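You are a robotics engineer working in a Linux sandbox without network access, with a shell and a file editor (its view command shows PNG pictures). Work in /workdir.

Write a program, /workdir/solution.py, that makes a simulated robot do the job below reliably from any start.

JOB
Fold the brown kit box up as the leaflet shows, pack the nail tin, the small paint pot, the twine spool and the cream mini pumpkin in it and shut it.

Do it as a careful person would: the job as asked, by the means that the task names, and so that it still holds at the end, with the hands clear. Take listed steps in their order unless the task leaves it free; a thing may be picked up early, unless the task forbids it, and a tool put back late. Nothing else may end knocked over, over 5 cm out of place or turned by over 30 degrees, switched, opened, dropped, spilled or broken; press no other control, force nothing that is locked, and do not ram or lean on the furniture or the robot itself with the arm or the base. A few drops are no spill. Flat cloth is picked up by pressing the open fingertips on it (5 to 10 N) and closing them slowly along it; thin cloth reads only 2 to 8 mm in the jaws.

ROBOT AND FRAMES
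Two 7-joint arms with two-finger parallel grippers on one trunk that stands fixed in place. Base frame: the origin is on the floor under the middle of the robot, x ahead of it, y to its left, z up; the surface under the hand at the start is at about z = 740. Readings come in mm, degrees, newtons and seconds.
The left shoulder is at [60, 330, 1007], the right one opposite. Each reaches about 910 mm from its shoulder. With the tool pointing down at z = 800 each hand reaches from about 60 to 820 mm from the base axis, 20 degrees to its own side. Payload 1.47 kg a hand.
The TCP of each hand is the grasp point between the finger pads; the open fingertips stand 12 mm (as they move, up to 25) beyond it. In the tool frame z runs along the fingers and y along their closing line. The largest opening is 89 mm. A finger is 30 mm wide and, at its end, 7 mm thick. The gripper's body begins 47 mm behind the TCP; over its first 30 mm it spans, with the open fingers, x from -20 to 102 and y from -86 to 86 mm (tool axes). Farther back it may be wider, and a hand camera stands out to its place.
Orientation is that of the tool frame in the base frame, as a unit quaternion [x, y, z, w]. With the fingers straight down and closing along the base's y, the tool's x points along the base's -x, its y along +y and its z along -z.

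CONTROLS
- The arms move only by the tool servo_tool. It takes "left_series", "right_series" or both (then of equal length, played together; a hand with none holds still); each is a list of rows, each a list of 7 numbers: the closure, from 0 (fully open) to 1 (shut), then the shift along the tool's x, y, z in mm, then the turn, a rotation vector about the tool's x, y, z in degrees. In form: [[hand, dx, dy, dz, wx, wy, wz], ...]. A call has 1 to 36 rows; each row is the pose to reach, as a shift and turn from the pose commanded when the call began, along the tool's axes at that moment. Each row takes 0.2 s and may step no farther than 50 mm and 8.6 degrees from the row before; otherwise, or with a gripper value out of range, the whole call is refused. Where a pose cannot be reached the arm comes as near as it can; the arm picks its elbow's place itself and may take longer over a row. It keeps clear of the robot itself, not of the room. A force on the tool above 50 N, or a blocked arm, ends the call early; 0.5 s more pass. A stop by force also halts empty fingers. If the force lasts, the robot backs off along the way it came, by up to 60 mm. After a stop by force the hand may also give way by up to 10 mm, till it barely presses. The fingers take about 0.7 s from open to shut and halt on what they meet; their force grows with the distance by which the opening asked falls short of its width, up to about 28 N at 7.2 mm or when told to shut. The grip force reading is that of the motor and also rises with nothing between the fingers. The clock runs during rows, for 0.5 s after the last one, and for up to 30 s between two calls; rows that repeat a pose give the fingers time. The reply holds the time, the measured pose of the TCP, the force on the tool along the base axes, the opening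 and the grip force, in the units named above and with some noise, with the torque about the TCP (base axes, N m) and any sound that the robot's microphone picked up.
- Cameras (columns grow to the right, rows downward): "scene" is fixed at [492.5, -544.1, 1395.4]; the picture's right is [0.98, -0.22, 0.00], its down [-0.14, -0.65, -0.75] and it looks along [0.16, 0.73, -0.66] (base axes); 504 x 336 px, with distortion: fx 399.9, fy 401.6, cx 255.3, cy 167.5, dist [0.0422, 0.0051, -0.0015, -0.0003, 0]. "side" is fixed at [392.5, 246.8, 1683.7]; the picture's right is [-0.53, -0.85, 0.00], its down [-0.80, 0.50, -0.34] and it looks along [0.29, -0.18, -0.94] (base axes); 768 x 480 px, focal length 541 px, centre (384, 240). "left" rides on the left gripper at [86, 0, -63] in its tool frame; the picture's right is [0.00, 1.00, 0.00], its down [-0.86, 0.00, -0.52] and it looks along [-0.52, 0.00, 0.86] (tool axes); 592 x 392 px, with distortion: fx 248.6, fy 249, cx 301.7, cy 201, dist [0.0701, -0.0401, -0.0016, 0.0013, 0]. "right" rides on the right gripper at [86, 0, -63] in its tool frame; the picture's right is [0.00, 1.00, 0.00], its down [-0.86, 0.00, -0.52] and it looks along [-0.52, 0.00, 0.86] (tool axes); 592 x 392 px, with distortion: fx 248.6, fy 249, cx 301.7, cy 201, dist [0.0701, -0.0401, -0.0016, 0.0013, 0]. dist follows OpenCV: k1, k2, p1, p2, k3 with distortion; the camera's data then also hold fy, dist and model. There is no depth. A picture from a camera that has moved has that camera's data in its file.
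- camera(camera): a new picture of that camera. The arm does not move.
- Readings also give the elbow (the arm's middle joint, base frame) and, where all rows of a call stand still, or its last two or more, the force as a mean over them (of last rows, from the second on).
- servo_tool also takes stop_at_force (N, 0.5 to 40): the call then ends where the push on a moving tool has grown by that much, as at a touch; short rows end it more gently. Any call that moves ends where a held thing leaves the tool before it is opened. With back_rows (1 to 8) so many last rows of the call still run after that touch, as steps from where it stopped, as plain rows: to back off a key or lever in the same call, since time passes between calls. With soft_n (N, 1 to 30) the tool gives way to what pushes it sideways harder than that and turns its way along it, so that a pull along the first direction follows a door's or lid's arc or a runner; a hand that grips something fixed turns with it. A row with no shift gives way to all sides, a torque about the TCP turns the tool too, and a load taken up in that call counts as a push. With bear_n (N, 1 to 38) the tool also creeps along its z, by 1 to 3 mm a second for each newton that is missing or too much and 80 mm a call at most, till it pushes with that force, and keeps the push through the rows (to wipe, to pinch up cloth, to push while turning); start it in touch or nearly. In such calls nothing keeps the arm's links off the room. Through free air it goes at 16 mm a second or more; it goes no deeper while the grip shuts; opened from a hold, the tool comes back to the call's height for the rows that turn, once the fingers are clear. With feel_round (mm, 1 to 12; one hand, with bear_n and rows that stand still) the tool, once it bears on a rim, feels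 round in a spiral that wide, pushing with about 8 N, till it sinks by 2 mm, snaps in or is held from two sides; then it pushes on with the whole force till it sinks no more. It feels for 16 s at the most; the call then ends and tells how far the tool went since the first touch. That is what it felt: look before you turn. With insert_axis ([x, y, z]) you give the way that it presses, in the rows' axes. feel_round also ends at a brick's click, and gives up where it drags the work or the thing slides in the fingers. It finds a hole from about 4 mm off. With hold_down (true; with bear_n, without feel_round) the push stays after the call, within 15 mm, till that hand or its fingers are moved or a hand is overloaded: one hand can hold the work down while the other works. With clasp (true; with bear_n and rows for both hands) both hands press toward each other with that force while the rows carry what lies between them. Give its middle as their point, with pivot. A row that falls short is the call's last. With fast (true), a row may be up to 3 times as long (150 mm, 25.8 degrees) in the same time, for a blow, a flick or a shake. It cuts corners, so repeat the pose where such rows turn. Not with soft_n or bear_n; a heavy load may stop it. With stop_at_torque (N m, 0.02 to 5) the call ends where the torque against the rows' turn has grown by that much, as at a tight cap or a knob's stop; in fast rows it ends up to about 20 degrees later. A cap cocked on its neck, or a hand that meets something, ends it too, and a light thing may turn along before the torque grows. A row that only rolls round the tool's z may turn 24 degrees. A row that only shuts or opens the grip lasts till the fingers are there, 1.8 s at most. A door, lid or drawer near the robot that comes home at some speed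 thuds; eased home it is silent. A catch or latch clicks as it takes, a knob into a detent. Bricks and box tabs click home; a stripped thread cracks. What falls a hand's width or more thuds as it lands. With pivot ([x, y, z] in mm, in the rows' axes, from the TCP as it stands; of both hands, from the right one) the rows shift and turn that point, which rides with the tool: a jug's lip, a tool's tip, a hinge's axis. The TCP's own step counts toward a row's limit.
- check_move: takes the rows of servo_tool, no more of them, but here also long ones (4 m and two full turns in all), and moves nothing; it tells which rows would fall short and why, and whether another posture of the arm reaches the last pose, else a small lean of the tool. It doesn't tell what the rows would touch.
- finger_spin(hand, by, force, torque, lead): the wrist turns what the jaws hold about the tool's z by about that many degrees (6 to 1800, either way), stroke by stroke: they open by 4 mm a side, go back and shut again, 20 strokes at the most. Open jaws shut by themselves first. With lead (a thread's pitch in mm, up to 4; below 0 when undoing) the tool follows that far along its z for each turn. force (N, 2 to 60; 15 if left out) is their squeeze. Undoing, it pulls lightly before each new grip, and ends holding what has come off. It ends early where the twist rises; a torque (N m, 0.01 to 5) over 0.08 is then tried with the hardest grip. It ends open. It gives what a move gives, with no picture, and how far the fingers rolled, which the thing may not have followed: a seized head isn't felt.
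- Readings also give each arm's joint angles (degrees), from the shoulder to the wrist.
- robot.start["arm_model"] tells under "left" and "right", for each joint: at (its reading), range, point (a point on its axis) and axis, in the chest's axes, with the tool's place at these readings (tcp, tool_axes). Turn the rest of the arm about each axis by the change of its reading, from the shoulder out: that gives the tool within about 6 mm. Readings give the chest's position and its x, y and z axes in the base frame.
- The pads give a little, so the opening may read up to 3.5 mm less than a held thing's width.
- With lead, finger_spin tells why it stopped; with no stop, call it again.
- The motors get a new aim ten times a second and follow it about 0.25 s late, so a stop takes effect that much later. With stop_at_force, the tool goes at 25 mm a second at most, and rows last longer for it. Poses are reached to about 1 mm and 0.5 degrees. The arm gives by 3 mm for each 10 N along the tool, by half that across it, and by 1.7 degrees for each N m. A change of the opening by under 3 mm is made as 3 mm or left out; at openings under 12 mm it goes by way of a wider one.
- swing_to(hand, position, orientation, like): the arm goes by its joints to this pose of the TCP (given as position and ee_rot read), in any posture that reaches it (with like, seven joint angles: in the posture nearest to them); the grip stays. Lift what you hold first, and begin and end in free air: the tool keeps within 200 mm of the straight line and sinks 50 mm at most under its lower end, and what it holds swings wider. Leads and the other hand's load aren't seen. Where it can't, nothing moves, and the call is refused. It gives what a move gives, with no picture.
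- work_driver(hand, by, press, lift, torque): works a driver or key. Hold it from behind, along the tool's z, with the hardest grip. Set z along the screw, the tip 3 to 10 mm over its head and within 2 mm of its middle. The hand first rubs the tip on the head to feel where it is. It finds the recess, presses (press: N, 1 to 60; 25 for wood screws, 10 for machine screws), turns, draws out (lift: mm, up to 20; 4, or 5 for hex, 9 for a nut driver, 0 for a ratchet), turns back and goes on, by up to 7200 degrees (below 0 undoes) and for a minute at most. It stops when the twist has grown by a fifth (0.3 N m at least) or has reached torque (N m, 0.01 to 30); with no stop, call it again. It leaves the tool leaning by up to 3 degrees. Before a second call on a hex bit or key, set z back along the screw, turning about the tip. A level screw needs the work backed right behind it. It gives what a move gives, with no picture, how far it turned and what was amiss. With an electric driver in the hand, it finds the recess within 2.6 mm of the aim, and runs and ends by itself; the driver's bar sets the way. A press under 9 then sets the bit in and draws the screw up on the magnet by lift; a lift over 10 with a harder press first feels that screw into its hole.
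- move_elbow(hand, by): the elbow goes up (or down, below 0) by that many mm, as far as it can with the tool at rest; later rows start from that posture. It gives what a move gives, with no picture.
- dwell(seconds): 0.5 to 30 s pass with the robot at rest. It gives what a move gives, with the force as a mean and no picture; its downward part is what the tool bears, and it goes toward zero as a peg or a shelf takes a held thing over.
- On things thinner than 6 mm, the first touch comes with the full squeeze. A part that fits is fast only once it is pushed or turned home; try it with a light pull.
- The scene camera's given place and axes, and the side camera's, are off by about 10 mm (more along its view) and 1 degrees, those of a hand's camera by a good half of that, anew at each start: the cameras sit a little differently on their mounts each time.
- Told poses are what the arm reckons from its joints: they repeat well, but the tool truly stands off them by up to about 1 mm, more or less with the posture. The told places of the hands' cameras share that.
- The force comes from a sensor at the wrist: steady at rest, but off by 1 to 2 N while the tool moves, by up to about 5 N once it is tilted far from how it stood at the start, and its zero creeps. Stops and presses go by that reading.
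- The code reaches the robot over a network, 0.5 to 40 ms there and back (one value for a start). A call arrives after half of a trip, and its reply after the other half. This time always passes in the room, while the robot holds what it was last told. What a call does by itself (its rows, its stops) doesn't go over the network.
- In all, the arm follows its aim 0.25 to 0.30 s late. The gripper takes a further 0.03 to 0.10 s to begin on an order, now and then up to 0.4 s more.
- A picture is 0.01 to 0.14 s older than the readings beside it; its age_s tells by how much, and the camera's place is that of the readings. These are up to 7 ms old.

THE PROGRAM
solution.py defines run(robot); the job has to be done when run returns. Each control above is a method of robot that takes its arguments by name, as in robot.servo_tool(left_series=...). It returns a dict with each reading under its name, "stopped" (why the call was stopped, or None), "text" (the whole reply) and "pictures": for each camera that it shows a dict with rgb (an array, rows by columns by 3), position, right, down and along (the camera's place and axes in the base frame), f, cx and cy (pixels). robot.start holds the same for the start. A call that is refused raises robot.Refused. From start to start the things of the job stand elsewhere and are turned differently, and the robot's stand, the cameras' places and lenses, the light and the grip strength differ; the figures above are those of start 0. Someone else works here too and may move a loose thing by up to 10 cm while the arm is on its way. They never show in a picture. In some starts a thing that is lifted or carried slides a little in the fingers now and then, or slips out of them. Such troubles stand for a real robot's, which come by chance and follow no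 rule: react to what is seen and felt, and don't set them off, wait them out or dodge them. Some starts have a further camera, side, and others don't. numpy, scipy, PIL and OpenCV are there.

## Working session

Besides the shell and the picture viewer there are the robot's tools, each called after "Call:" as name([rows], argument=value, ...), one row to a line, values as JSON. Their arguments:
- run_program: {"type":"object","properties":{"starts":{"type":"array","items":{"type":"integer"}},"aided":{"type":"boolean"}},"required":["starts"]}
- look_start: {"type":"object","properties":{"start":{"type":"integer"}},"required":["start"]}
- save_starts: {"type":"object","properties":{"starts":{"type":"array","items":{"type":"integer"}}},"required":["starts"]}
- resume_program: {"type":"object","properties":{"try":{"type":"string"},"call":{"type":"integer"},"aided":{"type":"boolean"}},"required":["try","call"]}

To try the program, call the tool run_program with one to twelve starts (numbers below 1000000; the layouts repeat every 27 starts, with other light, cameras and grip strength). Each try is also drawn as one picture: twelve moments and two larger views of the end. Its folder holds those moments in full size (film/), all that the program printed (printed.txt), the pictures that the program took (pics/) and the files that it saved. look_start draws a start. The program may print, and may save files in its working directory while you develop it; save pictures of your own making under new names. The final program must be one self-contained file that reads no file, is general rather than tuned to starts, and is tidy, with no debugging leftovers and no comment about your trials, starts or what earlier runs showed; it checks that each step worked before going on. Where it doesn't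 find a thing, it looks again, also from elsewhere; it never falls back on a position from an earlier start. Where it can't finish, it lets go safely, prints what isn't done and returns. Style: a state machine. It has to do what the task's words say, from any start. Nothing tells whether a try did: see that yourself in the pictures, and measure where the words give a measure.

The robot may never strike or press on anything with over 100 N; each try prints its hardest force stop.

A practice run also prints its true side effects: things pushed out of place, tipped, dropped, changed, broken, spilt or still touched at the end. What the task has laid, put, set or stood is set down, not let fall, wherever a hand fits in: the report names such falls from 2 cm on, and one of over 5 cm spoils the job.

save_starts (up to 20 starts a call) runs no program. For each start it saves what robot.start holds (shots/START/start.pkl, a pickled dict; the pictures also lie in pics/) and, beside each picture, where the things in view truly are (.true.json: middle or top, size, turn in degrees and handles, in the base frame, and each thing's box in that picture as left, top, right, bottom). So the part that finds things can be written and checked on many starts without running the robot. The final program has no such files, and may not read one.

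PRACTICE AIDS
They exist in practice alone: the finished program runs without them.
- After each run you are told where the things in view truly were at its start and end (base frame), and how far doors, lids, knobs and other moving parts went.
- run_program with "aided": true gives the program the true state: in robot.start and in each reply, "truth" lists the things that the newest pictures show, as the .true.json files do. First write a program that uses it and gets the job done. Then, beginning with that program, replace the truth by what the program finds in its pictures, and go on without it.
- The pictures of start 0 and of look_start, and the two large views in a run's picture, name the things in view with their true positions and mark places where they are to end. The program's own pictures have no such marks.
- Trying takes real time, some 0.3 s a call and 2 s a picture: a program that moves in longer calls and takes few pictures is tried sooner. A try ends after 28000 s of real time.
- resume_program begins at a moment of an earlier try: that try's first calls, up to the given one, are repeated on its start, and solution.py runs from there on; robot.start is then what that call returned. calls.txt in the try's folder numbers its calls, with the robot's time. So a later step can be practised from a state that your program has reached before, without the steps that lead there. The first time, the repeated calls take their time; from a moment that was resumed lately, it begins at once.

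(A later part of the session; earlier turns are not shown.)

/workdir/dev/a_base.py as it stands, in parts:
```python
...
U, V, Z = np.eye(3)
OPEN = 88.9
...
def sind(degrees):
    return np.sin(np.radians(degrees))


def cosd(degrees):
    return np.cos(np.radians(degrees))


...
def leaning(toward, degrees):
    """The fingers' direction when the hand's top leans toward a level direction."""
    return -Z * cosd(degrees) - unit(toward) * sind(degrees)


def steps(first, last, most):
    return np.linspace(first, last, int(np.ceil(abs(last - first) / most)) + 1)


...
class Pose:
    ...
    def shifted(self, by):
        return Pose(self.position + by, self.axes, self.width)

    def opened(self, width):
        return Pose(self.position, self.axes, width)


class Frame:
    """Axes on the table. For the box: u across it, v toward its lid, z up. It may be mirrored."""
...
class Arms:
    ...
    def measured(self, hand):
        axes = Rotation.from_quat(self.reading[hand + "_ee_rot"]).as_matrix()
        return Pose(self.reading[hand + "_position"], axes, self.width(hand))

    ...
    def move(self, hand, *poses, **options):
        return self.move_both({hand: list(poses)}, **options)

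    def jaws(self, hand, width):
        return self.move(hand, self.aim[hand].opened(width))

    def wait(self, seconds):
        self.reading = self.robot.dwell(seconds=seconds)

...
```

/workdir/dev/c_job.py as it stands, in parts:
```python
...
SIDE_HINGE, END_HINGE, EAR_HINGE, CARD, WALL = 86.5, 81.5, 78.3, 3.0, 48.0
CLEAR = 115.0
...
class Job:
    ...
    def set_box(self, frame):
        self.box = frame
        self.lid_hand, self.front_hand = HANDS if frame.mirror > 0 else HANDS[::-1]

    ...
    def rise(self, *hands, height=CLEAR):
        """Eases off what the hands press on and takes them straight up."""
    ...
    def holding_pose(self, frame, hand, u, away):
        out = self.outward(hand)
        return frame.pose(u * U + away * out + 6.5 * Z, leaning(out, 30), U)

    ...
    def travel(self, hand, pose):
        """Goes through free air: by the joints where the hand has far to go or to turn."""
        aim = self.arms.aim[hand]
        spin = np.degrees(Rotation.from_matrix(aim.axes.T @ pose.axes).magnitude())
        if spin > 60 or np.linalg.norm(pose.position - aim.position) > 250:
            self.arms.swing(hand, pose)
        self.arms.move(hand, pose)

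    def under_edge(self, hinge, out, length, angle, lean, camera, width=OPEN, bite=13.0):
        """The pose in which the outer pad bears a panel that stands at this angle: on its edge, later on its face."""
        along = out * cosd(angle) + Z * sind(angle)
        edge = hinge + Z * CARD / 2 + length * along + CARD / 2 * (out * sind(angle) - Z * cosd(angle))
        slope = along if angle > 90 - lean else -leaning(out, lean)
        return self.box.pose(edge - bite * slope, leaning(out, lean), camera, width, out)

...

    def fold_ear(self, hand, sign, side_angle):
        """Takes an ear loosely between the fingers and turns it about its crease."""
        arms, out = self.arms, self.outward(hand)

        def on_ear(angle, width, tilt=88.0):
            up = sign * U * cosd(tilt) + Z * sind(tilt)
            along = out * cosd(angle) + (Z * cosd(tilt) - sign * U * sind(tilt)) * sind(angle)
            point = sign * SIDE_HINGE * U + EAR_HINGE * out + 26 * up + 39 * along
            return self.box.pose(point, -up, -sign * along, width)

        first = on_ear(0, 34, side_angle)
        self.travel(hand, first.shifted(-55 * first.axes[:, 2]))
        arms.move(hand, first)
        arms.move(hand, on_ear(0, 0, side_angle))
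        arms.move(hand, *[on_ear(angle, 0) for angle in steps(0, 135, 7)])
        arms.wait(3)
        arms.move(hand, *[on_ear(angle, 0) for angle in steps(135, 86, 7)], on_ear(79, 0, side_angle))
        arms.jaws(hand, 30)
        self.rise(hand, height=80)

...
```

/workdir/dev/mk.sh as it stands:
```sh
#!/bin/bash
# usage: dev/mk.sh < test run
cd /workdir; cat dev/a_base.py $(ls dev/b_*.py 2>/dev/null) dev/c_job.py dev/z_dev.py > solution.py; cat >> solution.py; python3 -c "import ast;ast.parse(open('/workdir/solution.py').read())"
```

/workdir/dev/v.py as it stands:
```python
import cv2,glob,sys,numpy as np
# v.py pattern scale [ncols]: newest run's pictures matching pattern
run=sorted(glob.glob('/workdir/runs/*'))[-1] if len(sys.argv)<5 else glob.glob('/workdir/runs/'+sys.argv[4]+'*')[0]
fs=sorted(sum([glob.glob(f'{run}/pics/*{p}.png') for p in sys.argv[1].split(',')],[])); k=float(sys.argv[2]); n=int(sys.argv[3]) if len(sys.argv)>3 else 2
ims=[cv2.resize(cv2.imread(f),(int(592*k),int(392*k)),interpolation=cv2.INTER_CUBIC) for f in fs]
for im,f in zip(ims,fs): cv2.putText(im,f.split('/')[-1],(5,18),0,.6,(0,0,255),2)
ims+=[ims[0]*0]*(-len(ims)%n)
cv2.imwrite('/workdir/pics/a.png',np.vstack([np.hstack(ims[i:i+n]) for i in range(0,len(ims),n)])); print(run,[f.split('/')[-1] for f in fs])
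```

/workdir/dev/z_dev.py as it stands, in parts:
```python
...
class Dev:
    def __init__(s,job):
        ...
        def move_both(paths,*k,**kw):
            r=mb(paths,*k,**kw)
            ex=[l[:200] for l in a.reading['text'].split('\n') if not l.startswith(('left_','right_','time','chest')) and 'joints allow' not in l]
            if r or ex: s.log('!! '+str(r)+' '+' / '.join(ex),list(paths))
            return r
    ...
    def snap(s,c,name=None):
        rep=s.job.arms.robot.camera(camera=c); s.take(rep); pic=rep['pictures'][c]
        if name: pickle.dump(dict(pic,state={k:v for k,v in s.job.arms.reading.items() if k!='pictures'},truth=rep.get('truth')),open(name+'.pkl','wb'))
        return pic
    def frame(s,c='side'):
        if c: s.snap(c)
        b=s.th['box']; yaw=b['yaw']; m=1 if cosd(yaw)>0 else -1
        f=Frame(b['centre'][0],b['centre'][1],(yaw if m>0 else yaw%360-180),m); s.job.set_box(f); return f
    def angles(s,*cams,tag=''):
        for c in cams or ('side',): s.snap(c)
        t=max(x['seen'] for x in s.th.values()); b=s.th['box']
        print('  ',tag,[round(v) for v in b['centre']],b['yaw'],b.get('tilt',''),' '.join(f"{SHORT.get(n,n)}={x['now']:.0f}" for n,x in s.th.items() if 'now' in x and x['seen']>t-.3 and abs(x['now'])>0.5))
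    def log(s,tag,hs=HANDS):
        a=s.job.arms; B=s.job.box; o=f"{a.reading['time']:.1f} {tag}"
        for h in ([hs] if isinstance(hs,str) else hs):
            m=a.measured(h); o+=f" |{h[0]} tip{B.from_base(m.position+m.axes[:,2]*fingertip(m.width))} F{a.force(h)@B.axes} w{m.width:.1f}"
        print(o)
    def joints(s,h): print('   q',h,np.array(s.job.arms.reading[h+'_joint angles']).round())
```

Call:
resume_program(try="034_start15", call=145, aided=true)

```text
start 15: the program ran to its end; ended at 242 s after 20 calls; force stops 0; side effects: kit box inner is still touched; kit box right back ear is still touched; kit box left back ear is still touched; picture: runs/035_start15/film.png
truly, at the start (base frame, mm): brown kit box middle [544.0, 51.0, 741.0], turned 169.0 degrees; nail tin middle [733.0, 9.0, 753.0], turned -32.0 degrees; brown kit box inside top [544.0, 50.0, 743.0], turned 169.0 degrees; small paint pot middle [772.0, 210.0, 757.0], turned -19.0 degrees; twine spool middle [787.0, 92.0, 757.0], turned 103.0 degrees; cream mini pumpkin middle [818.0, -106.0, 758.0], turned 15.0 degrees; brown kit box right front ear middle [455.0, 177.0, 741.0], turned to -0.0 degrees (shut 90.0, open 0.0); brown kit box right lid wing middle [407.0, -136.0, 741.0], turned to 0.0 degrees (shut 90.0, open 0.0); brown kit box inner wall middle [574.0, 209.0, 741.0], turned to 0.0 degrees (shut 90.0, open 0.0); brown kit box lid middle [506.0, -151.0, 741.0], turned to 0.0 degrees (shut 90.0, open 0.0); brown kit box wall top middle [569.0, 182.0, 741.0], turned to -0.0 degrees (shut 90.0, open 0.0); brown kit box front wall middle [564.0, 155.0, 741.0], turned to -0.0 degrees (shut 90.0, open 0.0); brown kit box right back ear middle [416.0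, -32.0, 741.0], turned to 0.0 degrees (shut 90.0, open 0.0); brown kit box back wall middle [525.0, -53.0, 741.0], turned to -0.0 degrees (shut 90.0, open 0.0); brown kit box lid flap middle [488.0, -246.0, 741.0], turned to 0.0 degrees (shut 90.0, open 0.0); brown kit box right side middle [435.0, 72.0, 741.0], turned to 0.0 degrees (shut 90.0, open 0.0)
truly, at the end (base frame, mm): brown kit box middle [442.0, 65.0, 741.0], turned -179.0 degrees; nail tin middle [733.0, 9.0, 753.0], turned -32.0 degrees; brown kit box inside top [442.0, 63.0, 743.0], turned -179.0 degrees; small paint pot middle [772.0, 210.0, 757.0], turned -19.0 degrees; twine spool middle [787.0, 92.0, 757.0], turned 103.0 degrees; cream mini pumpkin middle [818.0, -106.0, 758.0], turned 15.0 degrees; brown kit box wall top middle [440.0, 144.0, 789.0], turned to 95.8 degrees (shut 90.0, open 0.0); brown kit box inner wall middle [441.0, 128.0, 769.0], turned to 53.3 degrees (shut 90.0, open 0.0); brown kit box front wall middle [440.0, 147.0, 766.0], turned to 88.4 degrees (shut 90.0, open 0.0); brown kit box back wall middle [444.0, -41.0, 741.0], turned to 0.0 degrees (shut 90.0, open 0.0); brown kit box right front ear middle [383.0, 142.0, 766.0], turned to 89.5 degrees (shut 90.0, open 0.0); brown kit box left front ear middle [497.0, 145.0, 765.0], turned to 89.6 degrees (shut 90.0, open 0.0); brown kit box left back ear middle [503.0, -17.0, 765.0], turned to 78.8 degrees (shut 90.0, open 0.0); brown kit box right back ear middle [383.0, -22.0, 765.0], turned to 74.9 degrees (shut 90.0, open 0.0); brown kit box right side middle [355.0, 63.0, 766.0], turned to 90.0 degrees (shut 90.0, open 0.0); brown kit box left side middle [528.0, 67.0, 766.0], turned to 91.0 degrees (shut 90.0, open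 0.0)
truly, parts that move: brown kit box right front ear turns from 90 (shut) to 0 (open) degrees: -0 at the start, -0 to 90.5 on the way, 89.5 at the end; brown kit box right lid wing turns from 90 (shut) to 0 (open) degrees: 0 at the start, 0 to 0 on the way, 0 at the end; brown kit box inner wall turns from 90 (shut) to 0 (open) degrees: 0 at the start, 0 to 59.4 on the way, 53.3 at the end; brown kit box lid turns from 90 (shut) to 0 (open) degrees: 0 at the start, 0 to 0 on the way, -0 at the end; brown kit box wall top turns from 90 (shut) to 0 (open) degrees: -0 at the start, -0 to 97.9 on the way, 95.8 at the end; brown kit box front wall turns from 90 (shut) to 0 (open) degrees: -0 at the start, -0 to 90.5 on the way, 88.4 at the end; brown kit box right back ear turns from 90 (shut) to 0 (open) degrees: 0 at the start, 0 to 77.3 on the way, 74.9 at the end; brown kit box back wall turns from 90 (shut) to 0 (open) degrees: -0 at the start, -0 to 2.6 on the way, 0 at the end
220.6 x |l tip[ -41.2 -170.1  106.4] F[-0.6 -0.1  0.1] w40.0 |r tip[ 5.1 62.9 50.5] F[ 2.   0.1 21.4] w71.0
224.9 wall |l tip[  -0.5 -115.8   73.2] F[-1.4 -1.3 -0.1] w66.6
    [440, 65, 745] -179.0 3 back=3 beL=75 beR=77 inner=3 top=4 sL=92 sR=89 front=84 feR=89 feL=89
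228.9 roll 80 |l tip[  0.4 -59.8  42.3] F[-0.9 -2.5  3.8] w67.8 |r tip[ 5.4 61.5 49.9] F[ 2.8 -2.3 19.1] w71.7
    [440, 65, 741] -179.0 0 beL=74 beR=77 inner=13 top=62 sL=92 sR=89 front=90 feR=90 feL=90
231.8 !! stopped in row 8 (left hand): the held thing left the tool; the commanded pose is now the measured one stopped in row 8 (left hand): the held thing left the tool; the commanded pose is now the measured one |l tip[  0.1 -72.2  37.5] F[-1.4 -0.5  3.3] w32.0
231.8 roll 112 |l tip[  0.1 -72.2  37.5] F[-1.4 -0.5  3.3] w32.0 |r tip[ 4.3 61.1 51.6] F[ 0.2 -1.8  3.8] w71.0
    [440, 65, 741] -179.0 0 beL=76 beR=77 inner=33 top=73 sL=91 sR=88 front=88 feR=90 feL=90
233.2 roll 125 |l tip[  0.1 -72.5  33.2] F[-1.2 -0.9  6.2] w31.7 |r tip[ 3.8 60.4 51.7] F[-0.6 -2.2  3.7] w71.0
    [440, 65, 741] -179.0 0 beL=78 beR=76 inner=33 top=84 sL=90 sR=89 front=89 feR=90 feL=90
235.4 roll 145 |l tip[  1.  -70.6  26. ] F[-2.4 -2.3  6.5] w28.2 |r tip[ 3.4 60.4 51.5] F[-0.8 -2.3  3.3] w71.0
    [441, 65, 741] -179.0 0 beL=78 beR=76 inner=39 top=98 sL=91 sR=90 front=90 feR=90 feL=90
237.5 roll 165 |l tip[  1.5 -72.6  19.1] F[-2.3 -1.4 11.5] w22.1 |r tip[ 3.5 60.4 51.5] F[-0.5 -2.1  3.4] w71.0
    [441, 65, 741] -179.0 0 beL=79 beR=75 inner=58 top=98 sL=91 sR=90 front=90 feR=90 feL=90
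238.9 roll 180 |l tip[  1.9 -72.7  18.9] F[-6.3  2.2 21.9] w22.1 |r tip[ 3.4 60.6 51.5] F[-0.6 -2.3  3.2] w70.7
    [442, 65, 741] -179.0 0 beL=79 beR=75 inner=59 top=98 sL=91 sR=90 front=90 feR=90 feL=90
239.7 shut |l tip[  1.9 -72.8  18.9] F[-6.5  1.7 22.4] w22.1
    [442, 65, 741] -179.0 0 beL=79 beR=75 inner=59 top=98 sL=91 sR=90 front=90 feR=90 feL=90
241.6 open |l tip[  1.9 -72.9  20.3] F[-0.1  1.8  1.8] w30.1 |r tip[ 3.8 60.3 51.6] F[-0.2 -2.5  3.7] w70.7
    [442, 65, 741] -179.0 0 beL=79 beR=75 inner=53 top=96 sL=91 sR=90 front=88 feR=90 feL=90
```

```bash
cd /workdir; tail -8 runs/035_start15/calls.txt; dev/mk.sh <<'EOF'
def run(robot):
    j=Job(robot); d=Dev(j); d.frame(); a=j.arms; d.log('x')
    j.set_box(Frame(442,65,1.0,-1)); h=j.front_hand; l=j.lid_hand
    ax=(-Z@a.aim[l].axes).tolist()
    try:
        r=a.move(l,*[a.aim[l].opened(72)]*5,bear_n=20,insert_axis=ax,hold_down=True); d.log('bear'); print(a.reading['text'][-400:])
    except robot.Refused as e: print('refused',e)
    def pose(roll,reach):
        def direction(angle): return -V * cosd(angle) + Z * sind(angle)
        top=np.interp(roll,[155,180],[95,72])
        point = (-END_HINGE * V + Z * CARD / 2 + WALL * Z + 6.7 * direction(90 + top) + reach * direction(90 + roll) + CARD / 2 * direction(roll))
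        lean = np.interp(roll, [125, 170], [40, 0])
        return j.box.pose(point, leaning(-V, lean), U, (point[1]+83)/cosd(lean), V)
    a.move(h,pose(140,30),pose(140,42)); d.log('140'); d.angles(l)
    for r0,r1 in ((140,155),(155,168),(168,180)):
        a.move(h,*[pose(x,np.interp(x,[150,180],[42,33])) for x in steps(r0,r1,4)]); d.log(f'{r1}'); d.angles(l)
    a.jaws(h,0); d.log('shut'); d.angles(l)
    a.jaws(h,14); d.log('14'); d.angles(l)
    a.jaws(h,30); d.log('open'); d.angles(l)
EOF
```

```text
158 237.5 s servo_tool
159 237.5 s camera
160 238.9 s servo_tool
161 238.9 s camera
162 239.7 s servo_tool
163 239.7 s camera
164 241.6 s servo_tool
165 241.6 s camera
```

Call:
resume_program(try="035_start15", call=164, aided=true)

```text
start 15: the program ran to its end; ended at 253 s after 16 calls; force stops 0; side effects: kit box inner is still touched; kit box right back ear is still touched; kit box left back ear is still touched; picture: runs/036_start15/film.png
truly, at the start (base frame, mm): brown kit box middle [544.0, 51.0, 741.0], turned 169.0 degrees; nail tin middle [733.0, 9.0, 753.0], turned -32.0 degrees; brown kit box inside top [544.0, 50.0, 743.0], turned 169.0 degrees; small paint pot middle [772.0, 210.0, 757.0], turned -19.0 degrees; twine spool middle [787.0, 92.0, 757.0], turned 103.0 degrees; cream mini pumpkin middle [818.0, -106.0, 758.0], turned 15.0 degrees; brown kit box right front ear middle [455.0, 177.0, 741.0], turned to -0.0 degrees (shut 90.0, open 0.0); brown kit box right lid wing middle [407.0, -136.0, 741.0], turned to 0.0 degrees (shut 90.0, open 0.0); brown kit box inner wall middle [574.0, 209.0, 741.0], turned to 0.0 degrees (shut 90.0, open 0.0); brown kit box lid middle [506.0, -151.0, 741.0], turned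 to 0.0 degrees (shut 90.0, open 0.0); brown kit box wall top middle [569.0, 182.0, 741.0], turned to -0.0 degrees (shut 90.0, open 0.0); brown kit box front wall middle [564.0, 155.0, 741.0], turned to -0.0 degrees (shut 90.0, open 0.0); brown kit box right back ear middle [416.0, -32.0, 741.0], turned to 0.0 degrees (shut 90.0, open 0.0); brown kit box back wall middle [525.0, -53.0, 741.0], turned to -0.0 degrees (shut 90.0, open 0.0); brown kit box lid flap middle [488.0, -246.0, 741.0], turned to 0.0 degrees (shut 90.0, open 0.0); brown kit box right side middle [435.0, 72.0, 741.0], turned to 0.0 degrees (shut 90.0, open 0.0)
truly, at the end (base frame, mm): brown kit box middle [442.0, 72.0, 744.0], turned -179.0 degrees; nail tin middle [733.0, 9.0, 753.0], turned -32.0 degrees; brown kit box inside top [442.0, 70.0, 745.0], turned -179.0 degrees; small paint pot middle [772.0, 210.0, 757.0], turned -19.0 degrees; twine spool middle [787.0, 92.0, 757.0], turned 103.0 degrees; cream mini pumpkin middle [818.0, -106.0, 758.0], turned 15.0 degrees; brown kit box inner wall middle [441.0, 138.0, 773.0], turned to 75.9 degrees (shut 90.0, open 0.0); brown kit box front wall middle [440.0, 153.0, 770.0], turned to 88.6 degrees (shut 90.0, open 0.0); brown kit box wall top middle [440.0, 150.0, 794.0], turned to 81.9 degrees (shut 90.0, open 0.0); brown kit box back wall middle [444.0, -34.0, 741.0], turned to 1.6 degrees (shut 90.0, open 0.0); brown kit box right front ear middle [384.0, 149.0, 769.0], turned to 89.6 degrees (shut 90.0, open 0.0); brown kit box left front ear middle [497.0, 151.0, 769.0], turned to 89.6 degrees (shut 90.0, open 0.0); brown kit box left back ear middle [503.0, -14.0, 765.0], turned to 72.1 degrees (shut 90.0, open 0.0); brown kit box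 right back ear middle [383.0, -18.0, 765.0], turned to 69.0 degrees (shut 90.0, open 0.0); brown kit box right side middle [356.0, 70.0, 768.0], turned to 91.6 degrees (shut 90.0, open 0.0); brown kit box left side middle [528.0, 73.0, 768.0], turned to 91.7 degrees (shut 90.0, open 0.0)
truly, parts that move: brown kit box right front ear turns from 90 (shut) to 0 (open) degrees: -0 at the start, -0 to 90.5 on the way, 89.6 at the end; brown kit box right lid wing turns from 90 (shut) to 0 (open) degrees: 0 at the start, 0 to 0 on the way, 0 at the end; brown kit box inner wall turns from 90 (shut) to 0 (open) degrees: 0 at the start, 0 to 84.6 on the way, 75.9 at the end; brown kit box lid turns from 90 (shut) to 0 (open) degrees: 0 at the start, 0 to 0 on the way, -0 at the end; brown kit box wall top turns from 90 (shut) to 0 (open) degrees: -0 at the start, -0 to 97.9 on the way, 81.9 at the end; brown kit box front wall turns from 90 (shut) to 0 (open) degrees: -0 at the start, -0 to 90.5 on the way, 88.6 at the end; brown kit box right back ear turns from 90 (shut) to 0 (open) degrees: 0 at the start, 0 to 77.3 on the way, 69 at the end; brown kit box back wall turns from 90 (shut) to 0 (open) degrees: -0 at the start, -0 to 2.6 on the way, 1.6 at the end
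241.6 x |l tip[ -0.1 -73.1  20.4] F[-0.1  1.8  1.8] w30.1 |r tip[ 1.7 60.  51.7] F[-0.2 -2.5  3.7] w70.7
243.2 bear |l tip[ -0.3 -73.6  20.2] F[0.7 1.  1.6] w30.1 |r tip[ 3.  58.8 50.5] F[ 0.2 -0.1 19.9] w70.7
ght_still pressing with: 20
right_ft_torque: [-0.13, -0.11, 0.18]
right_gripper_width: 70.7
right_gripper_force: 0.1
right_joint angles: [-51.8, 76.0, 66.4, 132.4, 49.3, 20.9, -151.1]
right_elbow: [277.0, -528.1, 1056.8]
right joints allow a turn about the tool's z of: [340.0, -100.0]
chest position: [-0.5, -0.2, 1007.2]
chest axes: [[1.0, 0.0, 0.0003], [0.0, 1.0, 0.0001], [-0.0003, -0.0001, 1.0]]
244.7 140 |l tip[ -0.7 -74.7   0.5] F[-2.2 -6.7 11.8] w43.5 |r tip[ 3.  58.5 50.3] F[ 0.7 -0.7 19.1] w70.7
    [442, 66, 741] -179.0 0 top=97 inner=59 front=89 feR=90 feL=90 beL=79 beR=76 sR=92 sL=92
246.3 155 |l tip[ -0.5 -73.    3.3] F[-3.8  1.4 15. ] w30.1 |r tip[ 3.  58.4 50.4] F[ 0.9 -1.5 18.9] w70.7
    [442, 66, 741] -179.0 0 top=97 inner=62 front=89 feR=90 feL=90 beL=79 beR=76 sR=92 sL=92
247.9 168 |l tip[ -0.5 -72.8   6. ] F[0.8 7.7 5. ] w25.9 |r tip[ 2.8 58.2 50.3] F[ 0.8 -2.5 18.8] w71.0
    [442, 67, 741] -179.0 0 top=96 inner=63 front=89 feR=90 feL=90 beL=79 beR=76 sR=92 sL=92
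249.3 180 |l tip[ -0.2 -78.3   8.9] F[2.3 7.5 3.5] w25.3 |r tip[ 2.4 58.1 49.4] F[ 0.  -2.4 19.7] w71.7
    [442, 72, 743] -179.0 1 top=94 inner=67 front=89 back=1 feR=90 feL=90 beL=73 beR=69 sR=92 sL=92
250.1 shut |l tip[ -0.3 -78.6   9. ] F[2.  6.8 4.2] w25.0 |r tip[ 2.5 58.1 49.3] F[ 0.1 -2.5 19.4] w71.7
    [442, 72, 743] -179.0 1 top=93 inner=68 front=89 back=1 feR=90 feL=90 beL=73 beR=69 sR=92 sL=92
252.3 14 |l tip[ -0.7 -80.6   9.6] F[-0.8 -3.5  2.3] w20.5 |r tip[ 2.7 58.4 49.2] F[ 0.2 -1.7 19.4] w71.7
    [442, 72, 743] -179.0 1 top=82 inner=85 front=89 back=1 feR=90 feL=90 beL=72 beR=69 sR=92 sL=92
253.3 open |l tip[ -0.6 -78.6  10. ] F[-1.5  1.8  0.5] w30.1 |r tip[ 2.7 58.6 49.1] F[ 0.1 -1.3 19.3] w71.7
    [442, 72, 744] -179.0 2 top=82 inner=76 front=89 back=2 feR=90 feL=90 beL=72 beR=69 sR=92 sL=92
```

```bash
cd /workdir; dev/mk.sh <<'EOF'
def run(robot):
    j=Job(robot); d=Dev(j); d.frame(); a=j.arms
    j.set_box(Frame(443,62,0.0,-1))
    h=j.front_hand; l=j.lid_hand
    a.aim[h]=a.measured(h).opened(0)
    a.move(l,a.aim[l].shifted(10*Z)); a.aim[l]=a.measured(l)
    a.move(l,a.aim[l].shifted(70*Z))
    p=j.box.pose(-46*U-78*V+59*Z,leaning(-U,46),V,0)
    a.move(l,p.shifted(j.box.axes@(-20*U+60*V+30*Z)),p.shifted(15*Z),p.shifted(4*Z)); d.log('above'); d.angles('scene',l); d.joints(l)
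    ax=(-Z@a.aim[l].axes).tolist()
    for f in (12,25):
        a.move(l,*[a.aim[l]]*5,bear_n=f,insert_axis=ax,hold_down=True); d.log(f'bear {f}'); d.angles('side'); print([x for x in a.reading['text'].split('\n') if 'sound' in x or 'click' in x])
    a.jaws(h,13); d.log('13'); d.angles(); print([x for x in a.reading['text'].split('\n') if 'sound' in x or 'click' in x])
    a.jaws(h,0); d.log('shut'); d.angles()
    a.jaws(h,30); d.log('30'); d.angles()
    a.aim[l]=a.measured(l).opened(0)
    a.move(l,a.aim[l].shifted(30*Z)); d.log('up'); d.angles('side',l)
EOF
```

```text
(no output)
```

Call:
resume_program(try="027_start15", call=156, aided=true)

```text
start 15: the program ran to its end; ended at 248 s after 19 calls; force stops 0; side effects: none; picture: runs/037_start15/film.png
truly, at the start (base frame, mm): brown kit box middle [544.0, 51.0, 741.0], turned 169.0 degrees; nail tin middle [733.0, 9.0, 753.0], turned -32.0 degrees; brown kit box inside top [544.0, 50.0, 743.0], turned 169.0 degrees; small paint pot middle [772.0, 210.0, 757.0], turned -19.0 degrees; twine spool middle [787.0, 92.0, 757.0], turned 103.0 degrees; cream mini pumpkin middle [818.0, -106.0, 758.0], turned 15.0 degrees; brown kit box right front ear middle [455.0, 177.0, 741.0], turned to -0.0 degrees (shut 90.0, open 0.0); brown kit box right lid wing middle [407.0, -136.0, 741.0], turned to 0.0 degrees (shut 90.0, open 0.0); brown kit box inner wall middle [574.0, 209.0, 741.0], turned to 0.0 degrees (shut 90.0, open 0.0); brown kit box lid middle [506.0, -151.0, 741.0], turned to 0.0 degrees (shut 90.0, open 0.0); brown kit box wall top middle [569.0, 182.0, 741.0], turned to -0.0 degrees (shut 90.0, open 0.0); brown kit box front wall middle [564.0, 155.0, 741.0],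 turned to -0.0 degrees (shut 90.0, open 0.0); brown kit box right back ear middle [416.0, -32.0, 741.0], turned to 0.0 degrees (shut 90.0, open 0.0); brown kit box back wall middle [525.0, -53.0, 741.0], turned to -0.0 degrees (shut 90.0, open 0.0); brown kit box lid flap middle [488.0, -246.0, 741.0], turned to 0.0 degrees (shut 90.0, open 0.0); brown kit box right side middle [435.0, 72.0, 741.0], turned to 0.0 degrees (shut 90.0, open 0.0)
truly, at the end (base frame, mm): brown kit box middle [447.0, 64.0, 742.0], turned -180.0 degrees; nail tin middle [733.0, 9.0, 753.0], turned -32.0 degrees; brown kit box inside top [447.0, 62.0, 743.0], turned -180.0 degrees; small paint pot middle [772.0, 210.0, 757.0], turned -19.0 degrees; twine spool middle [787.0, 92.0, 757.0], turned 103.0 degrees; cream mini pumpkin middle [818.0, -106.0, 758.0], turned 15.0 degrees; brown kit box inner wall middle [446.0, 139.0, 767.0], turned to 95.5 degrees (shut 90.0, open 0.0); brown kit box front wall middle [446.0, 146.0, 766.0], turned to 89.4 degrees (shut 90.0, open 0.0); brown kit box wall top middle [446.0, 143.0, 790.0], turned to 83.6 degrees (shut 90.0, open 0.0); brown kit box left front ear middle [504.0, 143.0, 766.0], turned to 89.6 degrees (shut 90.0, open 0.0); brown kit box right side middle [360.0, 64.0, 766.0], turned to 88.9 degrees (shut 90.0, open 0.0); brown kit box left side middle [533.0, 65.0, 766.0], turned to 89.5 degrees (shut 90.0, open 0.0); brown kit box right back ear middle [387.0, -21.0, 766.0], turned to 76.0 degrees (shut 90.0, open 0.0); brown kit box left back ear middle [508.0, -20.0, 766.0], turned to 76.9 degrees (shut 90.0, open 0.0); brown kit box back wall middle [448.0, -42.0, 742.0], turned to -0.0 degrees (shut 90.0, open 0.0); brown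 kit box lid middle [448.0, -142.0, 741.0], turned to 0.0 degrees (shut 90.0, open 0.0)
truly, parts that move: brown kit box right front ear turns from 90 (shut) to 0 (open) degrees: -0 at the start, -0 to -0 on the way, -0 at the end; brown kit box right lid wing turns from 90 (shut) to 0 (open) degrees: 0 at the start, 0 to 0 on the way, 0 at the end; brown kit box inner wall turns from 90 (shut) to 0 (open) degrees: 0 at the start, 0 to 110.7 on the way, 95.5 at the end; brown kit box lid turns from 90 (shut) to 0 (open) degrees: 0 at the start, 0 to 0.1 on the way, 0 at the end; brown kit box wall top turns from 90 (shut) to 0 (open) degrees: -0 at the start, -0 to 83.6 on the way, 83.6 at the end; brown kit box front wall turns from 90 (shut) to 0 (open) degrees: -0 at the start, -0 to 90 on the way, 89.4 at the end; brown kit box right back ear turns from 90 (shut) to 0 (open) degrees: 0 at the start, 0 to 80.2 on the way, 76 at the end; brown kit box back wall turns from 90 (shut) to 0 (open) degrees: -0 at the start, -0.8 to -0 on the way, -0 at the end
240.6 above |l tip[ -0.4 -81.8  12.4] F[ 2.6 -2.8  5.9] w9.3 |r tip[-46.8 -80.   63.7] F[-1.5 -0.7  0.7] w0.0
    [446, 65, 741] -179.0 0 inner=111 front=90 top=69 feL=90 beL=77 beR=76 sR=92 sL=92
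   q right [130.  58. -67. 123.  18.  18. 156.]
242.2 bear 12 |l tip[ -0.5 -81.6  12.4] F[ 3.4 -2.6  5.3] w9.3 |r tip[-47.1 -80.2  57.3] F[-4.1  0.8 11.6] w0.0
    [446, 64, 742] -179.0 0 inner=111 front=90 top=69 feL=90 beL=77 beR=76 sR=92 sL=92
[]
243.8 bear 25 |l tip[ -0.2 -81.8  12.4] F[ 4.2 -2.8  4.6] w9.3 |r tip[-46.9 -80.4  57.2] F[-7.6  4.3 24.7] w0.0
    [446, 64, 742] -180.0 0 inner=110 front=90 top=70 feL=90 beL=77 beR=76 sR=92 sL=92
[]
245.7 13 |l tip[ -0.3 -81.7  12.3] F[ 0.9 -0.3 -0.2] w12.5 |r tip[-46.3 -80.9  57.2] F[-6.2  2.9 24. ] w0.0
    [447, 65, 742] -180.0 0 inner=109 front=90 top=70 feL=90 beL=77 beR=76 sR=92 sL=92
[]
246.7 shut |l tip[ -0.2 -82.2  12.4] F[ 1.4 -1.8  0.3] w9.3 |r tip[-46.  -80.8  57.2] F[-6.   2.7 24. ] w0.0
    [447, 65, 742] -180.0 0 inner=110 front=90 top=70 feL=90 beL=77 beR=76 sR=92 sL=92
247.7 !! None heard: click, click |l tip[ -0.1 -82.   12.5] F[ 2.2 -0.8 -1.1] w30.1
247.7 30 |l tip[ -0.1 -82.   12.5] F[ 2.2 -0.8 -1.1] w30.1 |r tip[-45.9 -81.3  56.1] F[-7.   3.6 24.6] w0.0
    [447, 65, 742] -180.0 0 inner=96 front=89 top=84 back=-1 feL=90 beL=77 beR=76 sR=89 sL=90
248.4 up |l tip[  0.4 -81.7  12.9] F[1.7 0.2 1.8] w30.4 |r tip[-46.2 -77.7  71.4] F[-1.  -0.5 -1.6] w0.0
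    [447, 64, 742] -180.0 0 inner=96 front=89 top=84 feL=90 beL=77 beR=76 sR=89 sL=90
```

```bash
cd /workdir; tail -4 runs/037_start15/calls.txt; cat >> dev/c_job.py <<'EOF'

    def bear(self, hand, force):
        """Presses straight down with this force and keeps pressing."""
        arms = self.arms
        down = (-Z @ arms.aim[hand].axes).tolist()
        arms.move(hand, *[arms.aim[hand]] * 5, bear_n=force, insert_axis=down, hold_down=True)

    def back_wall(self):
        arms, hand = self.arms, self.lid_hand

        def behind(angle):
            pose = self.under_edge(END_HINGE * V - 98 * U, V, 194, angle, 40, U, 0, np.interp(angle, [0, 60], [15, 28]))
            return pose.shifted(self.box.axes @ (7 * (V * cosd(40) - Z * sind(40))))

        below = behind(0).shifted(-6 * Z)
        above = below.shifted(-60 * below.axes[:, 2])
        self.travel(hand, above.shifted(60 * Z))
        arms.move(hand, above, below); self.dev.log('below',hand)
        for a0,a1 in ((0,30),(30,70),(70,102)):
            arms.move(hand, *[behind(angle) for angle in steps(a0, a1, 6)]); self.dev.log('up',hand); self.dev.angles()
        arms.move(hand, *[behind(angle) for angle in steps(102, 25, 9)])
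        arms.move(hand, behind(25).shifted(-70 * behind(25).axes[:, 2])); self.dev.angles()

    def lid_axes(self, back, lid):
        """The lid's hinge, the direction along the lid and that of its inner face."""
        hinge = END_HINGE * V + Z * CARD / 2 + WALL * (V * cosd(back) + Z * sind(back))
        return hinge, V * cosd(back + lid) + Z * sind(back + lid), Z * cosd(back + lid) - V * sind(back + lid)

    def lid_grip(self, part, back, lid, angle, width=0.0):
        """A pose on the near wing (-1), the far wing (1) or the flap (0), folded by this angle."""
        hinge, along, face = self.lid_axes(back, lid)
        crease, out, camera = (hinge + 82 * part * U + 95 * along, part * U, along) if part else (hinge + 153.1 * along, along, U)
        panel = out * cosd(angle) + face * sind(angle)
        return self.box.pose(crease + 18 * panel, -panel, camera, width)

    def fold_lid_part(self, part, back, lid, low=15):
        arms, hand = self.arms, self.lid_hand
        astride = self.lid_grip(part, back, lid, 40, OPEN)
        self.travel(hand, astride.shifted(-60 * astride.axes[:, 2])); self.dev.joints(hand)
        arms.move(hand, astride); self.dev.log('astride',hand); self.dev.angles(hand,'side')
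        arms.move(hand, *[self.lid_grip(part, back, lid, 40, width) for width in steps(OPEN, 0, 20)]); self.dev.log('shut',hand); self.dev.angles()
        for a0,a1 in ((40,110),(110,140),(140,152)):
            arms.move(hand, *[self.lid_grip(part, np.interp(angle, [40, 110], [back, low]), lid, angle) for angle in steps(a0, a1, 7)]); self.dev.log(f'roll {a1}',hand); self.dev.angles()
        self.dev.joints(hand)
        arms.move(hand, *[self.lid_grip(part, np.interp(angle, [90, 130], [back, low]), lid, angle) for angle in steps(152, 90, 7)])
        arms.jaws(hand, 40)
        arms.move(hand, arms.aim[hand].shifted(-60 * arms.aim[hand].axes[:, 2])); self.dev.angles()
EOF
dev/mk.sh <<'EOF'
def run(robot):
    j=Job(robot); d=Dev(j); d.frame(); a=j.arms
    h=j.front_hand; l=j.lid_hand
    a.move(l,a.aim[l].shifted(j.box.axes@(60*Z+120*V)))
    j.rise(h)
    pose=j.holding_pose(j.box,h,0,30)
    a.move(h,pose.shifted(CLEAR*Z),pose.shifted(6*Z)); j.bear(h,25); d.log('hold')
    j.back_wall()
    d.snap('scene')
    for part in (-1,1,0):
        j.fold_lid_part(part,d.th['back wall']['now'],d.th['lid']['now'])
    d.snap('scene')
EOF
```

```text
172 247.7 s camera
173 248.4 s servo_tool
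174 248.4 s camera
175 248.5 s camera
```

Call:
resume_program(try="037_start15", call=173, aided=true)

```text
start 15: the program crashed; ended at 273 s after 19 calls; force stops 1, the hardest at 50 N; side effects: kit box roll is still touched; picture: runs/038_start15/film.png
truly, at the start (base frame, mm): brown kit box middle [544.0, 51.0, 741.0], turned 169.0 degrees; nail tin middle [733.0, 9.0, 753.0], turned -32.0 degrees; brown kit box inside top [544.0, 50.0, 743.0], turned 169.0 degrees; small paint pot middle [772.0, 210.0, 757.0], turned -19.0 degrees; twine spool middle [787.0, 92.0, 757.0], turned 103.0 degrees; cream mini pumpkin middle [818.0, -106.0, 758.0], turned 15.0 degrees; brown kit box right front ear middle [455.0, 177.0, 741.0], turned to -0.0 degrees (shut 90.0, open 0.0); brown kit box right lid wing middle [407.0, -136.0, 741.0], turned to 0.0 degrees (shut 90.0, open 0.0); brown kit box inner wall middle [574.0, 209.0, 741.0], turned to 0.0 degrees (shut 90.0, open 0.0); brown kit box lid middle [506.0, -151.0, 741.0], turned to 0.0 degrees (shut 90.0, open 0.0); brown kit box wall top middle [569.0, 182.0, 741.0], turned to -0.0 degrees (shut 90.0, open 0.0); brown kit box front wall middle [564.0, 155.0, 741.0], turned to -0.0 degrees (shut 90.0, open 0.0); brown kit box right back ear middle [416.0, -32.0, 741.0], turned to 0.0 degrees (shut 90.0, open 0.0); brown kit box back wall middle [525.0, -53.0, 741.0], turned to -0.0 degrees (shut 90.0, open 0.0); brown kit box lid flap middle [488.0, -246.0, 741.0], turned to 0.0 degrees (shut 90.0, open 0.0); brown kit box right side middle [435.0, 72.0, 741.0], turned to 0.0 degrees (shut 90.0, open 0.0)
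truly, at the end (base frame, mm): brown kit box middle [449.0, 64.0, 741.0], turned -180.0 degrees; nail tin middle [733.0, 9.0, 753.0], turned -32.0 degrees; brown kit box inside top [449.0, 63.0, 743.0], turned -180.0 degrees; small paint pot middle [772.0, 210.0, 757.0], turned -19.0 degrees; twine spool middle [787.0, 92.0, 757.0], turned 103.0 degrees; cream mini pumpkin middle [818.0, -106.0, 758.0], turned 15.0 degrees; brown kit box inner wall middle [448.0, 139.0, 765.0], turned to 86.5 degrees (shut 90.0, open 0.0); brown kit box wall top middle [448.0, 142.0, 789.0], turned to 93.9 degrees (shut 90.0, open 0.0); brown kit box front wall middle [448.0, 146.0, 766.0], turned to 90.5 degrees (shut 90.0, open 0.0); brown kit box right front ear middle [391.0, 142.0, 766.0], turned to 90.0 degrees (shut 90.0, open 0.0); brown kit box left front ear middle [505.0, 143.0, 766.0], turned to 90.0 degrees (shut 90.0, open 0.0); brown kit box right side middle [362.0, 64.0, 766.0], turned to 89.7 degrees (shut 90.0, open 0.0); brown kit box left side middle [535.0, 65.0, 766.0], turned to 89.7 degrees (shut 90.0, open 0.0); brown kit box lid flap middle [451.0, -223.0, 812.0], turned to 0.0 degrees (shut 90.0, open 0.0); brown kit box right back ear middle [389.0, -21.0, 766.0], turned to 76.5 degrees (shut 90.0, open 0.0); brown kit box left back ear middle [509.0, -19.0, 766.0], turned to 77.0 degrees (shut 90.0, open 0.0)
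truly, parts that move: brown kit box right front ear turns from 90 (shut) to 0 (open) degrees: -0 at the start, -0 to 90 on the way, 90 at the end; brown kit box right lid wing turns from 90 (shut) to 0 (open) degrees: 0 at the start, 0 to 1 on the way, 1 at the end; brown kit box inner wall turns from 90 (shut) to 0 (open) degrees: 0 at the start, 0 to 110.7 on the way, 86.5 at the end; brown kit box lid turns from 90 (shut) to 0 (open) degrees: 0 at the start, 0 to 73.2 on the way, 24.2 at the end; brown kit box wall top turns from 90 (shut) to 0 (open) degrees: -0 at the start, -0 to 93.9 on the way, 93.9 at the end; brown kit box front wall turns from 90 (shut) to 0 (open) degrees: -0 at the start, -0 to 90.6 on the way, 90.5 at the end; brown kit box right back ear turns from 90 (shut) to 0 (open) degrees: 0 at the start, 0 to 80.2 on the way, 76.5 at the end; brown kit box back wall turns from 90 (shut) to 0 (open) degrees: -0 at the start, -0.8 to -0 on the way, -0 at the end
9 -1.8 -0.3] w0.0
264.2 !! None stops so far: 1, the hardest at 50 N |r tip[-98.2 241.9  76.4] F[ 1.3 -0.6 -1.4] w0.0
264.2 up |r tip[-98.2 241.9  76.4] F[ 1.3 -0.6 -1.4] w0.0
    [448, 64, 742] -180.0 0 inner=87 front=90 top=94 feL=90 sR=90 sL=90 beR=77 lid=24
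266.4 !! None stops so far: 1, the hardest at 50 N |r tip[-98.6 144.3 152.6] F[ 0.8 -0.6 -1. ] w0.0
266.4 up |r tip[-98.6 144.3 152.6] F[ 0.8 -0.6 -1. ] w0.0
    [448, 64, 742] -180.0 0 inner=86 front=90 top=94 feL=90 sR=90 sL=90 beR=77 lid=73 wR=1
268.4 !! None stops so far: 1, the hardest at 50 N |r tip[-98.8  52.9 160.9] F[ 0.8 -1.7 -0.5] w0.0
268.4 up |r tip[-98.8  52.9 160.9] F[ 0.8 -1.7 -0.5] w0.0
    [448, 64, 741] -180.0 0 inner=86 front=90 top=94 feL=90 sR=90 sL=90 beR=76 beL=77 wR=1
271.0 !! None stops so far: 1, the hardest at 50 N |r tip[-98.2 250.1  62.4] F[ 0.9 -1.4 -0.3] w0.0
272.8 !! None stops so far: 1, the hardest at 50 N |r tip[-97.8 295.4 116.2] F[ 0.7 -1.7 -0.5] w0.0
    [449, 64, 741] -180.0 0 inner=86 front=90 top=94 feL=90 sR=90 sL=90 beR=76 beL=77 wR=1
Traceback (most recent call last):
  File "solution.py", line 510, in run
    j.fold_lid_part(part,d.th['back wall']['now'],d.th['lid']['now'])
    ~~~~~~~~~~~~~~~^^^^^^^^^^^^^^^^^^^^^^^^^^^^^^^^^^^^^^^^^^^^^^^^^^
  File "solution.py", line 451, in fold_lid_part
    self.travel(hand, astride.shifted(-60 * astride.axes[:, 2])); self.dev.joints(hand)
    ~~~~~~~~~~~^^^^^^^^^^^^^^^^^^^^^^^^^^^^^^^^^^^^^^^^^^^^^^^^^
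  File "solution.py", line 262, in travel
    self.arms.swing(hand, pose)
    ~~~~~~~~~~~~~~~^^^^^^^^^^^^
  File "solution.py", line 173, in swing
    self.reading = self.robot.swing_to(hand=hand, position=pose.position.tolist(), orientation=orientation.tolist(),
                   ~~~~~~~~~~~~~~~~~~~^^^^^^^^^^^^^^^^^^^^^^^^^^^^^^^^^^^^^^^^^^^^^^^^^^^^^^^^^^^^^^^^^^^^^^^^^^^^^^
Refused: it found no way there; nothing moved
```

```bash
cd /workdir; head -12 runs/038_start15/printed.txt | cut -c1-330; python3 dev/v.py scene,side 1 2 038_start15; cat dev/kin.py
```

```text
254.4 !! stopped in row 8 (left hand): the force on the tool passed its limit at 50 N (the readings are from after the stop); the commanded pose is now the measured one stops so far: 1, the hardest at 50 N / stopped in row 8 (left hand): the force on the tool passed its limit at 50 N (the readings are from after the stop); the c
255.9 !! None stops so far: 1, the hardest at 50 N |l tip[ -1.6 -29.1  17.2] F[-8.1 -2.1 24.4] w0.0
255.9 hold |l tip[ -1.6 -29.1  17.2] F[-8.1 -2.1 24.4] w0.0 |r tip[-49.3  44.1 132.4] F[ 1.1 -0.9 -0.1] w0.0
261.1 !! None stops so far: 1, the hardest at 50 N |r tip[-98.2 310.1  83.7] F[ 0.8 -1.7 -0.6] w0.0
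262.5 !! None stops so far: 1, the hardest at 50 N |r tip[-98.4 270.9 -21.9] F[ 0.9 -1.8 -0.3] w0.0
262.5 below |r tip[-98.4 270.9 -21.9] F[ 0.9 -1.8 -0.3] w0.0
264.2 !! None stops so far: 1, the hardest at 50 N |r tip[-98.2 241.9  76.4] F[ 1.3 -0.6 -1.4] w0.0
264.2 up |r tip[-98.2 241.9  76.4] F[ 1.3 -0.6 -1.4] w0.0
    [448, 64, 742] -180.0 0 inner=87 front=90 top=94 feL=90 sR=90 sL=90 beR=77 lid=24
266.4 !! None stops so far: 1, the hardest at 50 N |r tip[-98.6 144.3 152.6] F[ 0.8 -0.6 -1. ] w0.0
266.4 up |r tip[-98.6 144.3 152.6] F[ 0.8 -0.6 -1. ] w0.0
    [448, 64, 742] -180.0 0 inner=86 front=90 top=94 feL=90 sR=90 sL=90 beR=77 lid=73 wR=1
/workdir/runs/038_start15 ['213_side.png', '223_side.png', '225_side.png', '227_side.png', '230_side.png', '231_scene.png']
import pickle, numpy as np
from scipy.spatial.transform import Rotation as Rot
from scipy.optimize import least_squares
M=pickle.load(open('/workdir/shots/15/start.pkl','rb'))['arm_model']
def fk(h,q):
    m=M[h]; R=np.eye(3); t=np.zeros(3); pts=[]
    for a,p,ax,qq in zip(m['at'],m['point'],m['axis'],q):
        p=np.array(p); pts.append(R@p+t)
        r=Rot.from_rotvec(np.array(ax)*np.radians(qq-a)).as_matrix()
        t=t+R@(p-r@p); R=R@r
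    o=np.array([0,0,1007.1])
    return R@np.array(m['tcp'])+t+o, R@np.array(m['tool_axes']).T, np.array(pts)+o
def ik(h,p,R,q0,w=.02):
    lo,hi=np.array(M[h]['range']).T; q0=np.clip(q0,lo+1,hi-1)
    def f(q):
        a,B,_=fk(h,q); return np.r_[a-p,Rot.from_matrix(B.T@R).as_rotvec(degrees=True)*4,w*(q-q0)]
    r=least_squares(f,q0,bounds=(lo,hi)); return r.x,np.linalg.norm(r.fun[:6])
if __name__=='__main__':
    np.set_printoptions(precision=1,suppress=True)
    for x in (360,460,560,660,740):
        for cam in ([1,0,0],[0,1,0],[0,-1,0]):
            z=np.array([0,0,-1.]); R=np.column_stack([cam,np.cross(z,cam),z])
            print(x,cam,*ik('right',np.array([x,-330,780.]),R,np.array([0,10,0,100,0,70,-90*cam[1]])))
```

View /workdir/pics/a.png

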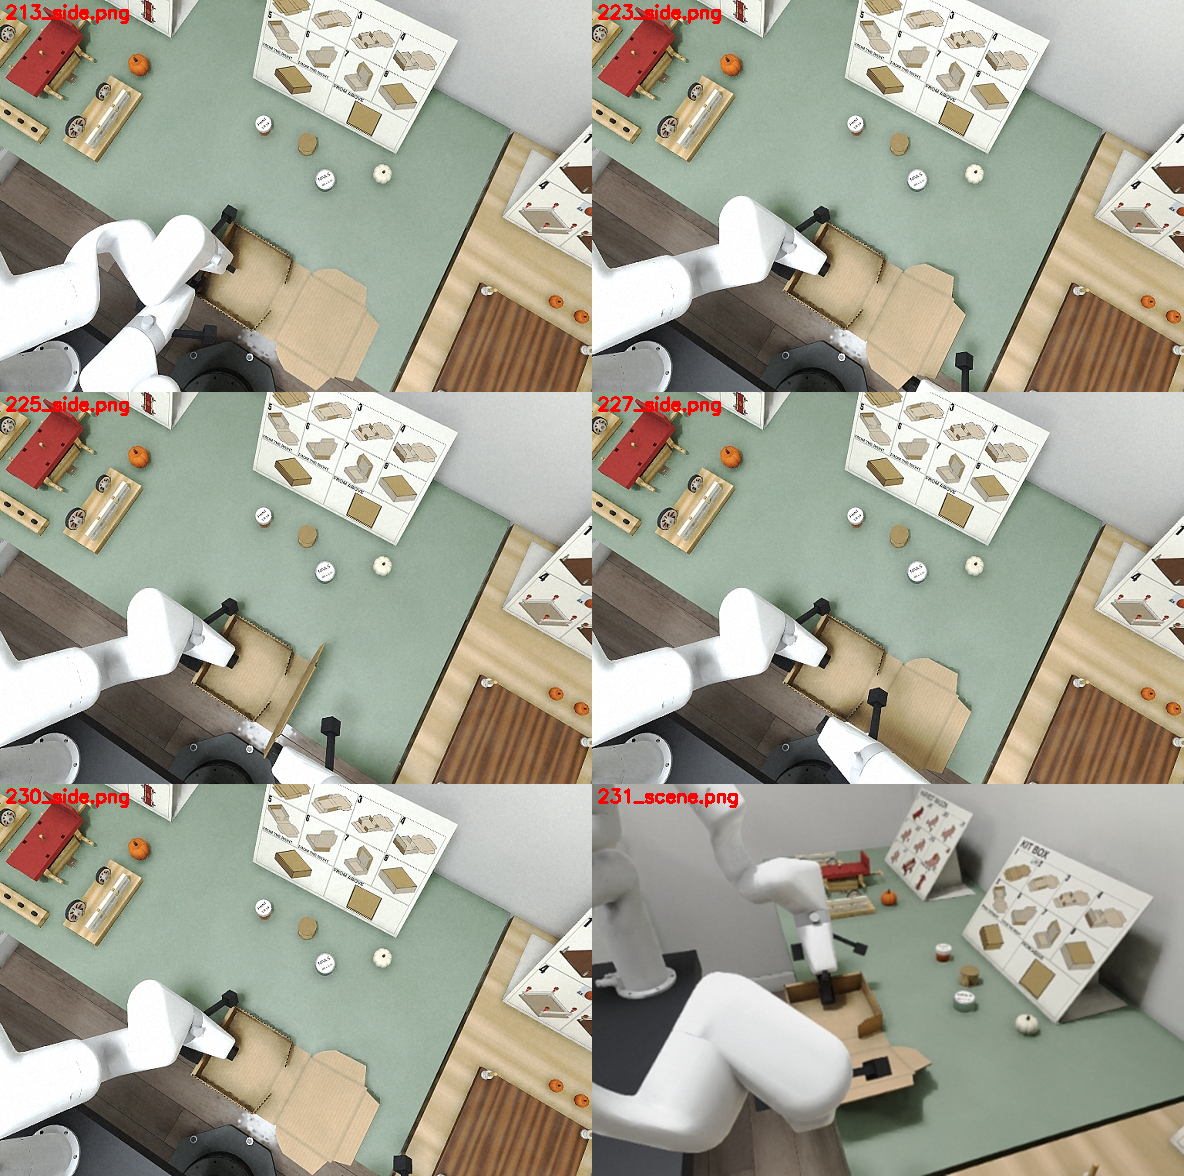

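```bash
cd /workdir; python3 - <<'EOF'
s=open('dev/z_dev.py').read()
s=s.replace("and 'joints allow' not in l]","and 'joints allow' not in l and 'stops so far' not in l and 'stopped in row' not in l]")
open('dev/z_dev.py','w').write(s)
s=open('dev/c_job.py').read()
s=s.replace("def fold_ear(self, hand, sign, side_angle):","def fold_ear(self, hand, sign, side_angle, fold=135, first_angle=0):")
s=s.replace("26 * up + 39 * along","26 * up + 41 * along")
s=s.replace("first = on_ear(0, 34, side_angle)","first = on_ear(first_angle, 34, side_angle)")
s=s.replace("""        arms.move(hand, on_ear(0, 0, side_angle))
        arms.move(hand, *[on_ear(angle, 0) for angle in steps(0, 135, 7)])
        arms.wait(3)
        arms.move(hand, *[on_ear(angle, 0) for angle in steps(135, 86, 7)], on_ear(79, 0, side_angle))""","""        arms.move(hand, on_ear(first_angle, 0, side_angle))
        arms.move(hand, *[on_ear(angle, 0) for angle in steps(first_angle, fold, 7)]); self.dev.log('ear',hand); self.dev.angles()
        arms.move(hand, *[on_ear(angle, 0) for angle in steps(fold, fold - 49, 7)], on_ear(fold - 56, 0, side_angle))""")
s=s.replace("astride = self.lid_grip(part, back, lid, 40, OPEN)","astride = self.lid_grip(part, back, lid, 48, OPEN)")
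s=s.replace("self.lid_grip(part, back, lid, 40, width) for width","self.lid_grip(part, back, lid, 48, width) for width")
s=s.replace("((40,110),(110,140),(140,152))","((48,110),(110,140),(140,152))").replace("np.interp(angle, [40, 110], [back, low])","np.interp(angle, [48, 110], [back, low])")
s=s.replace("return self.box.pose(crease + 18 * panel, -panel, camera, width)","return self.box.pose(crease + np.interp(width, [0, OPEN], [18, 12]) * panel, -panel, camera, width)")
s=s.replace("(hinge + 153.1 * along, along, U)","(hinge + 153.1 * along - 30 * U, along, U)")
s+='''
    def wall_grip(self, frame, width=0.0):
        return frame.pose(10 * U - 78.3 * V + 20 * Z, leaning(U, 22), U, width)
'''
open('dev/c_job.py','w').write(s)
EOF
dev/mk.sh <<'EOF'
def run(robot):
    j=Job(robot); d=Dev(j); d.frame(); a=j.arms
    h=j.front_hand; l=j.lid_hand
    a.move(l,a.aim[l].shifted(j.box.axes@(60*Z+120*V)))
    a.move(h,j.wall_grip(j.box,30)); a.move(h,j.wall_grip(j.box)); d.log('grip'); d.angles()
    for sign in (-1,1): j.fold_ear(l,sign,89,148,77); d.angles()
    j.back_wall()
    d.snap('scene'); d.angles(l,h)
EOF
```

```text
(no output)
```

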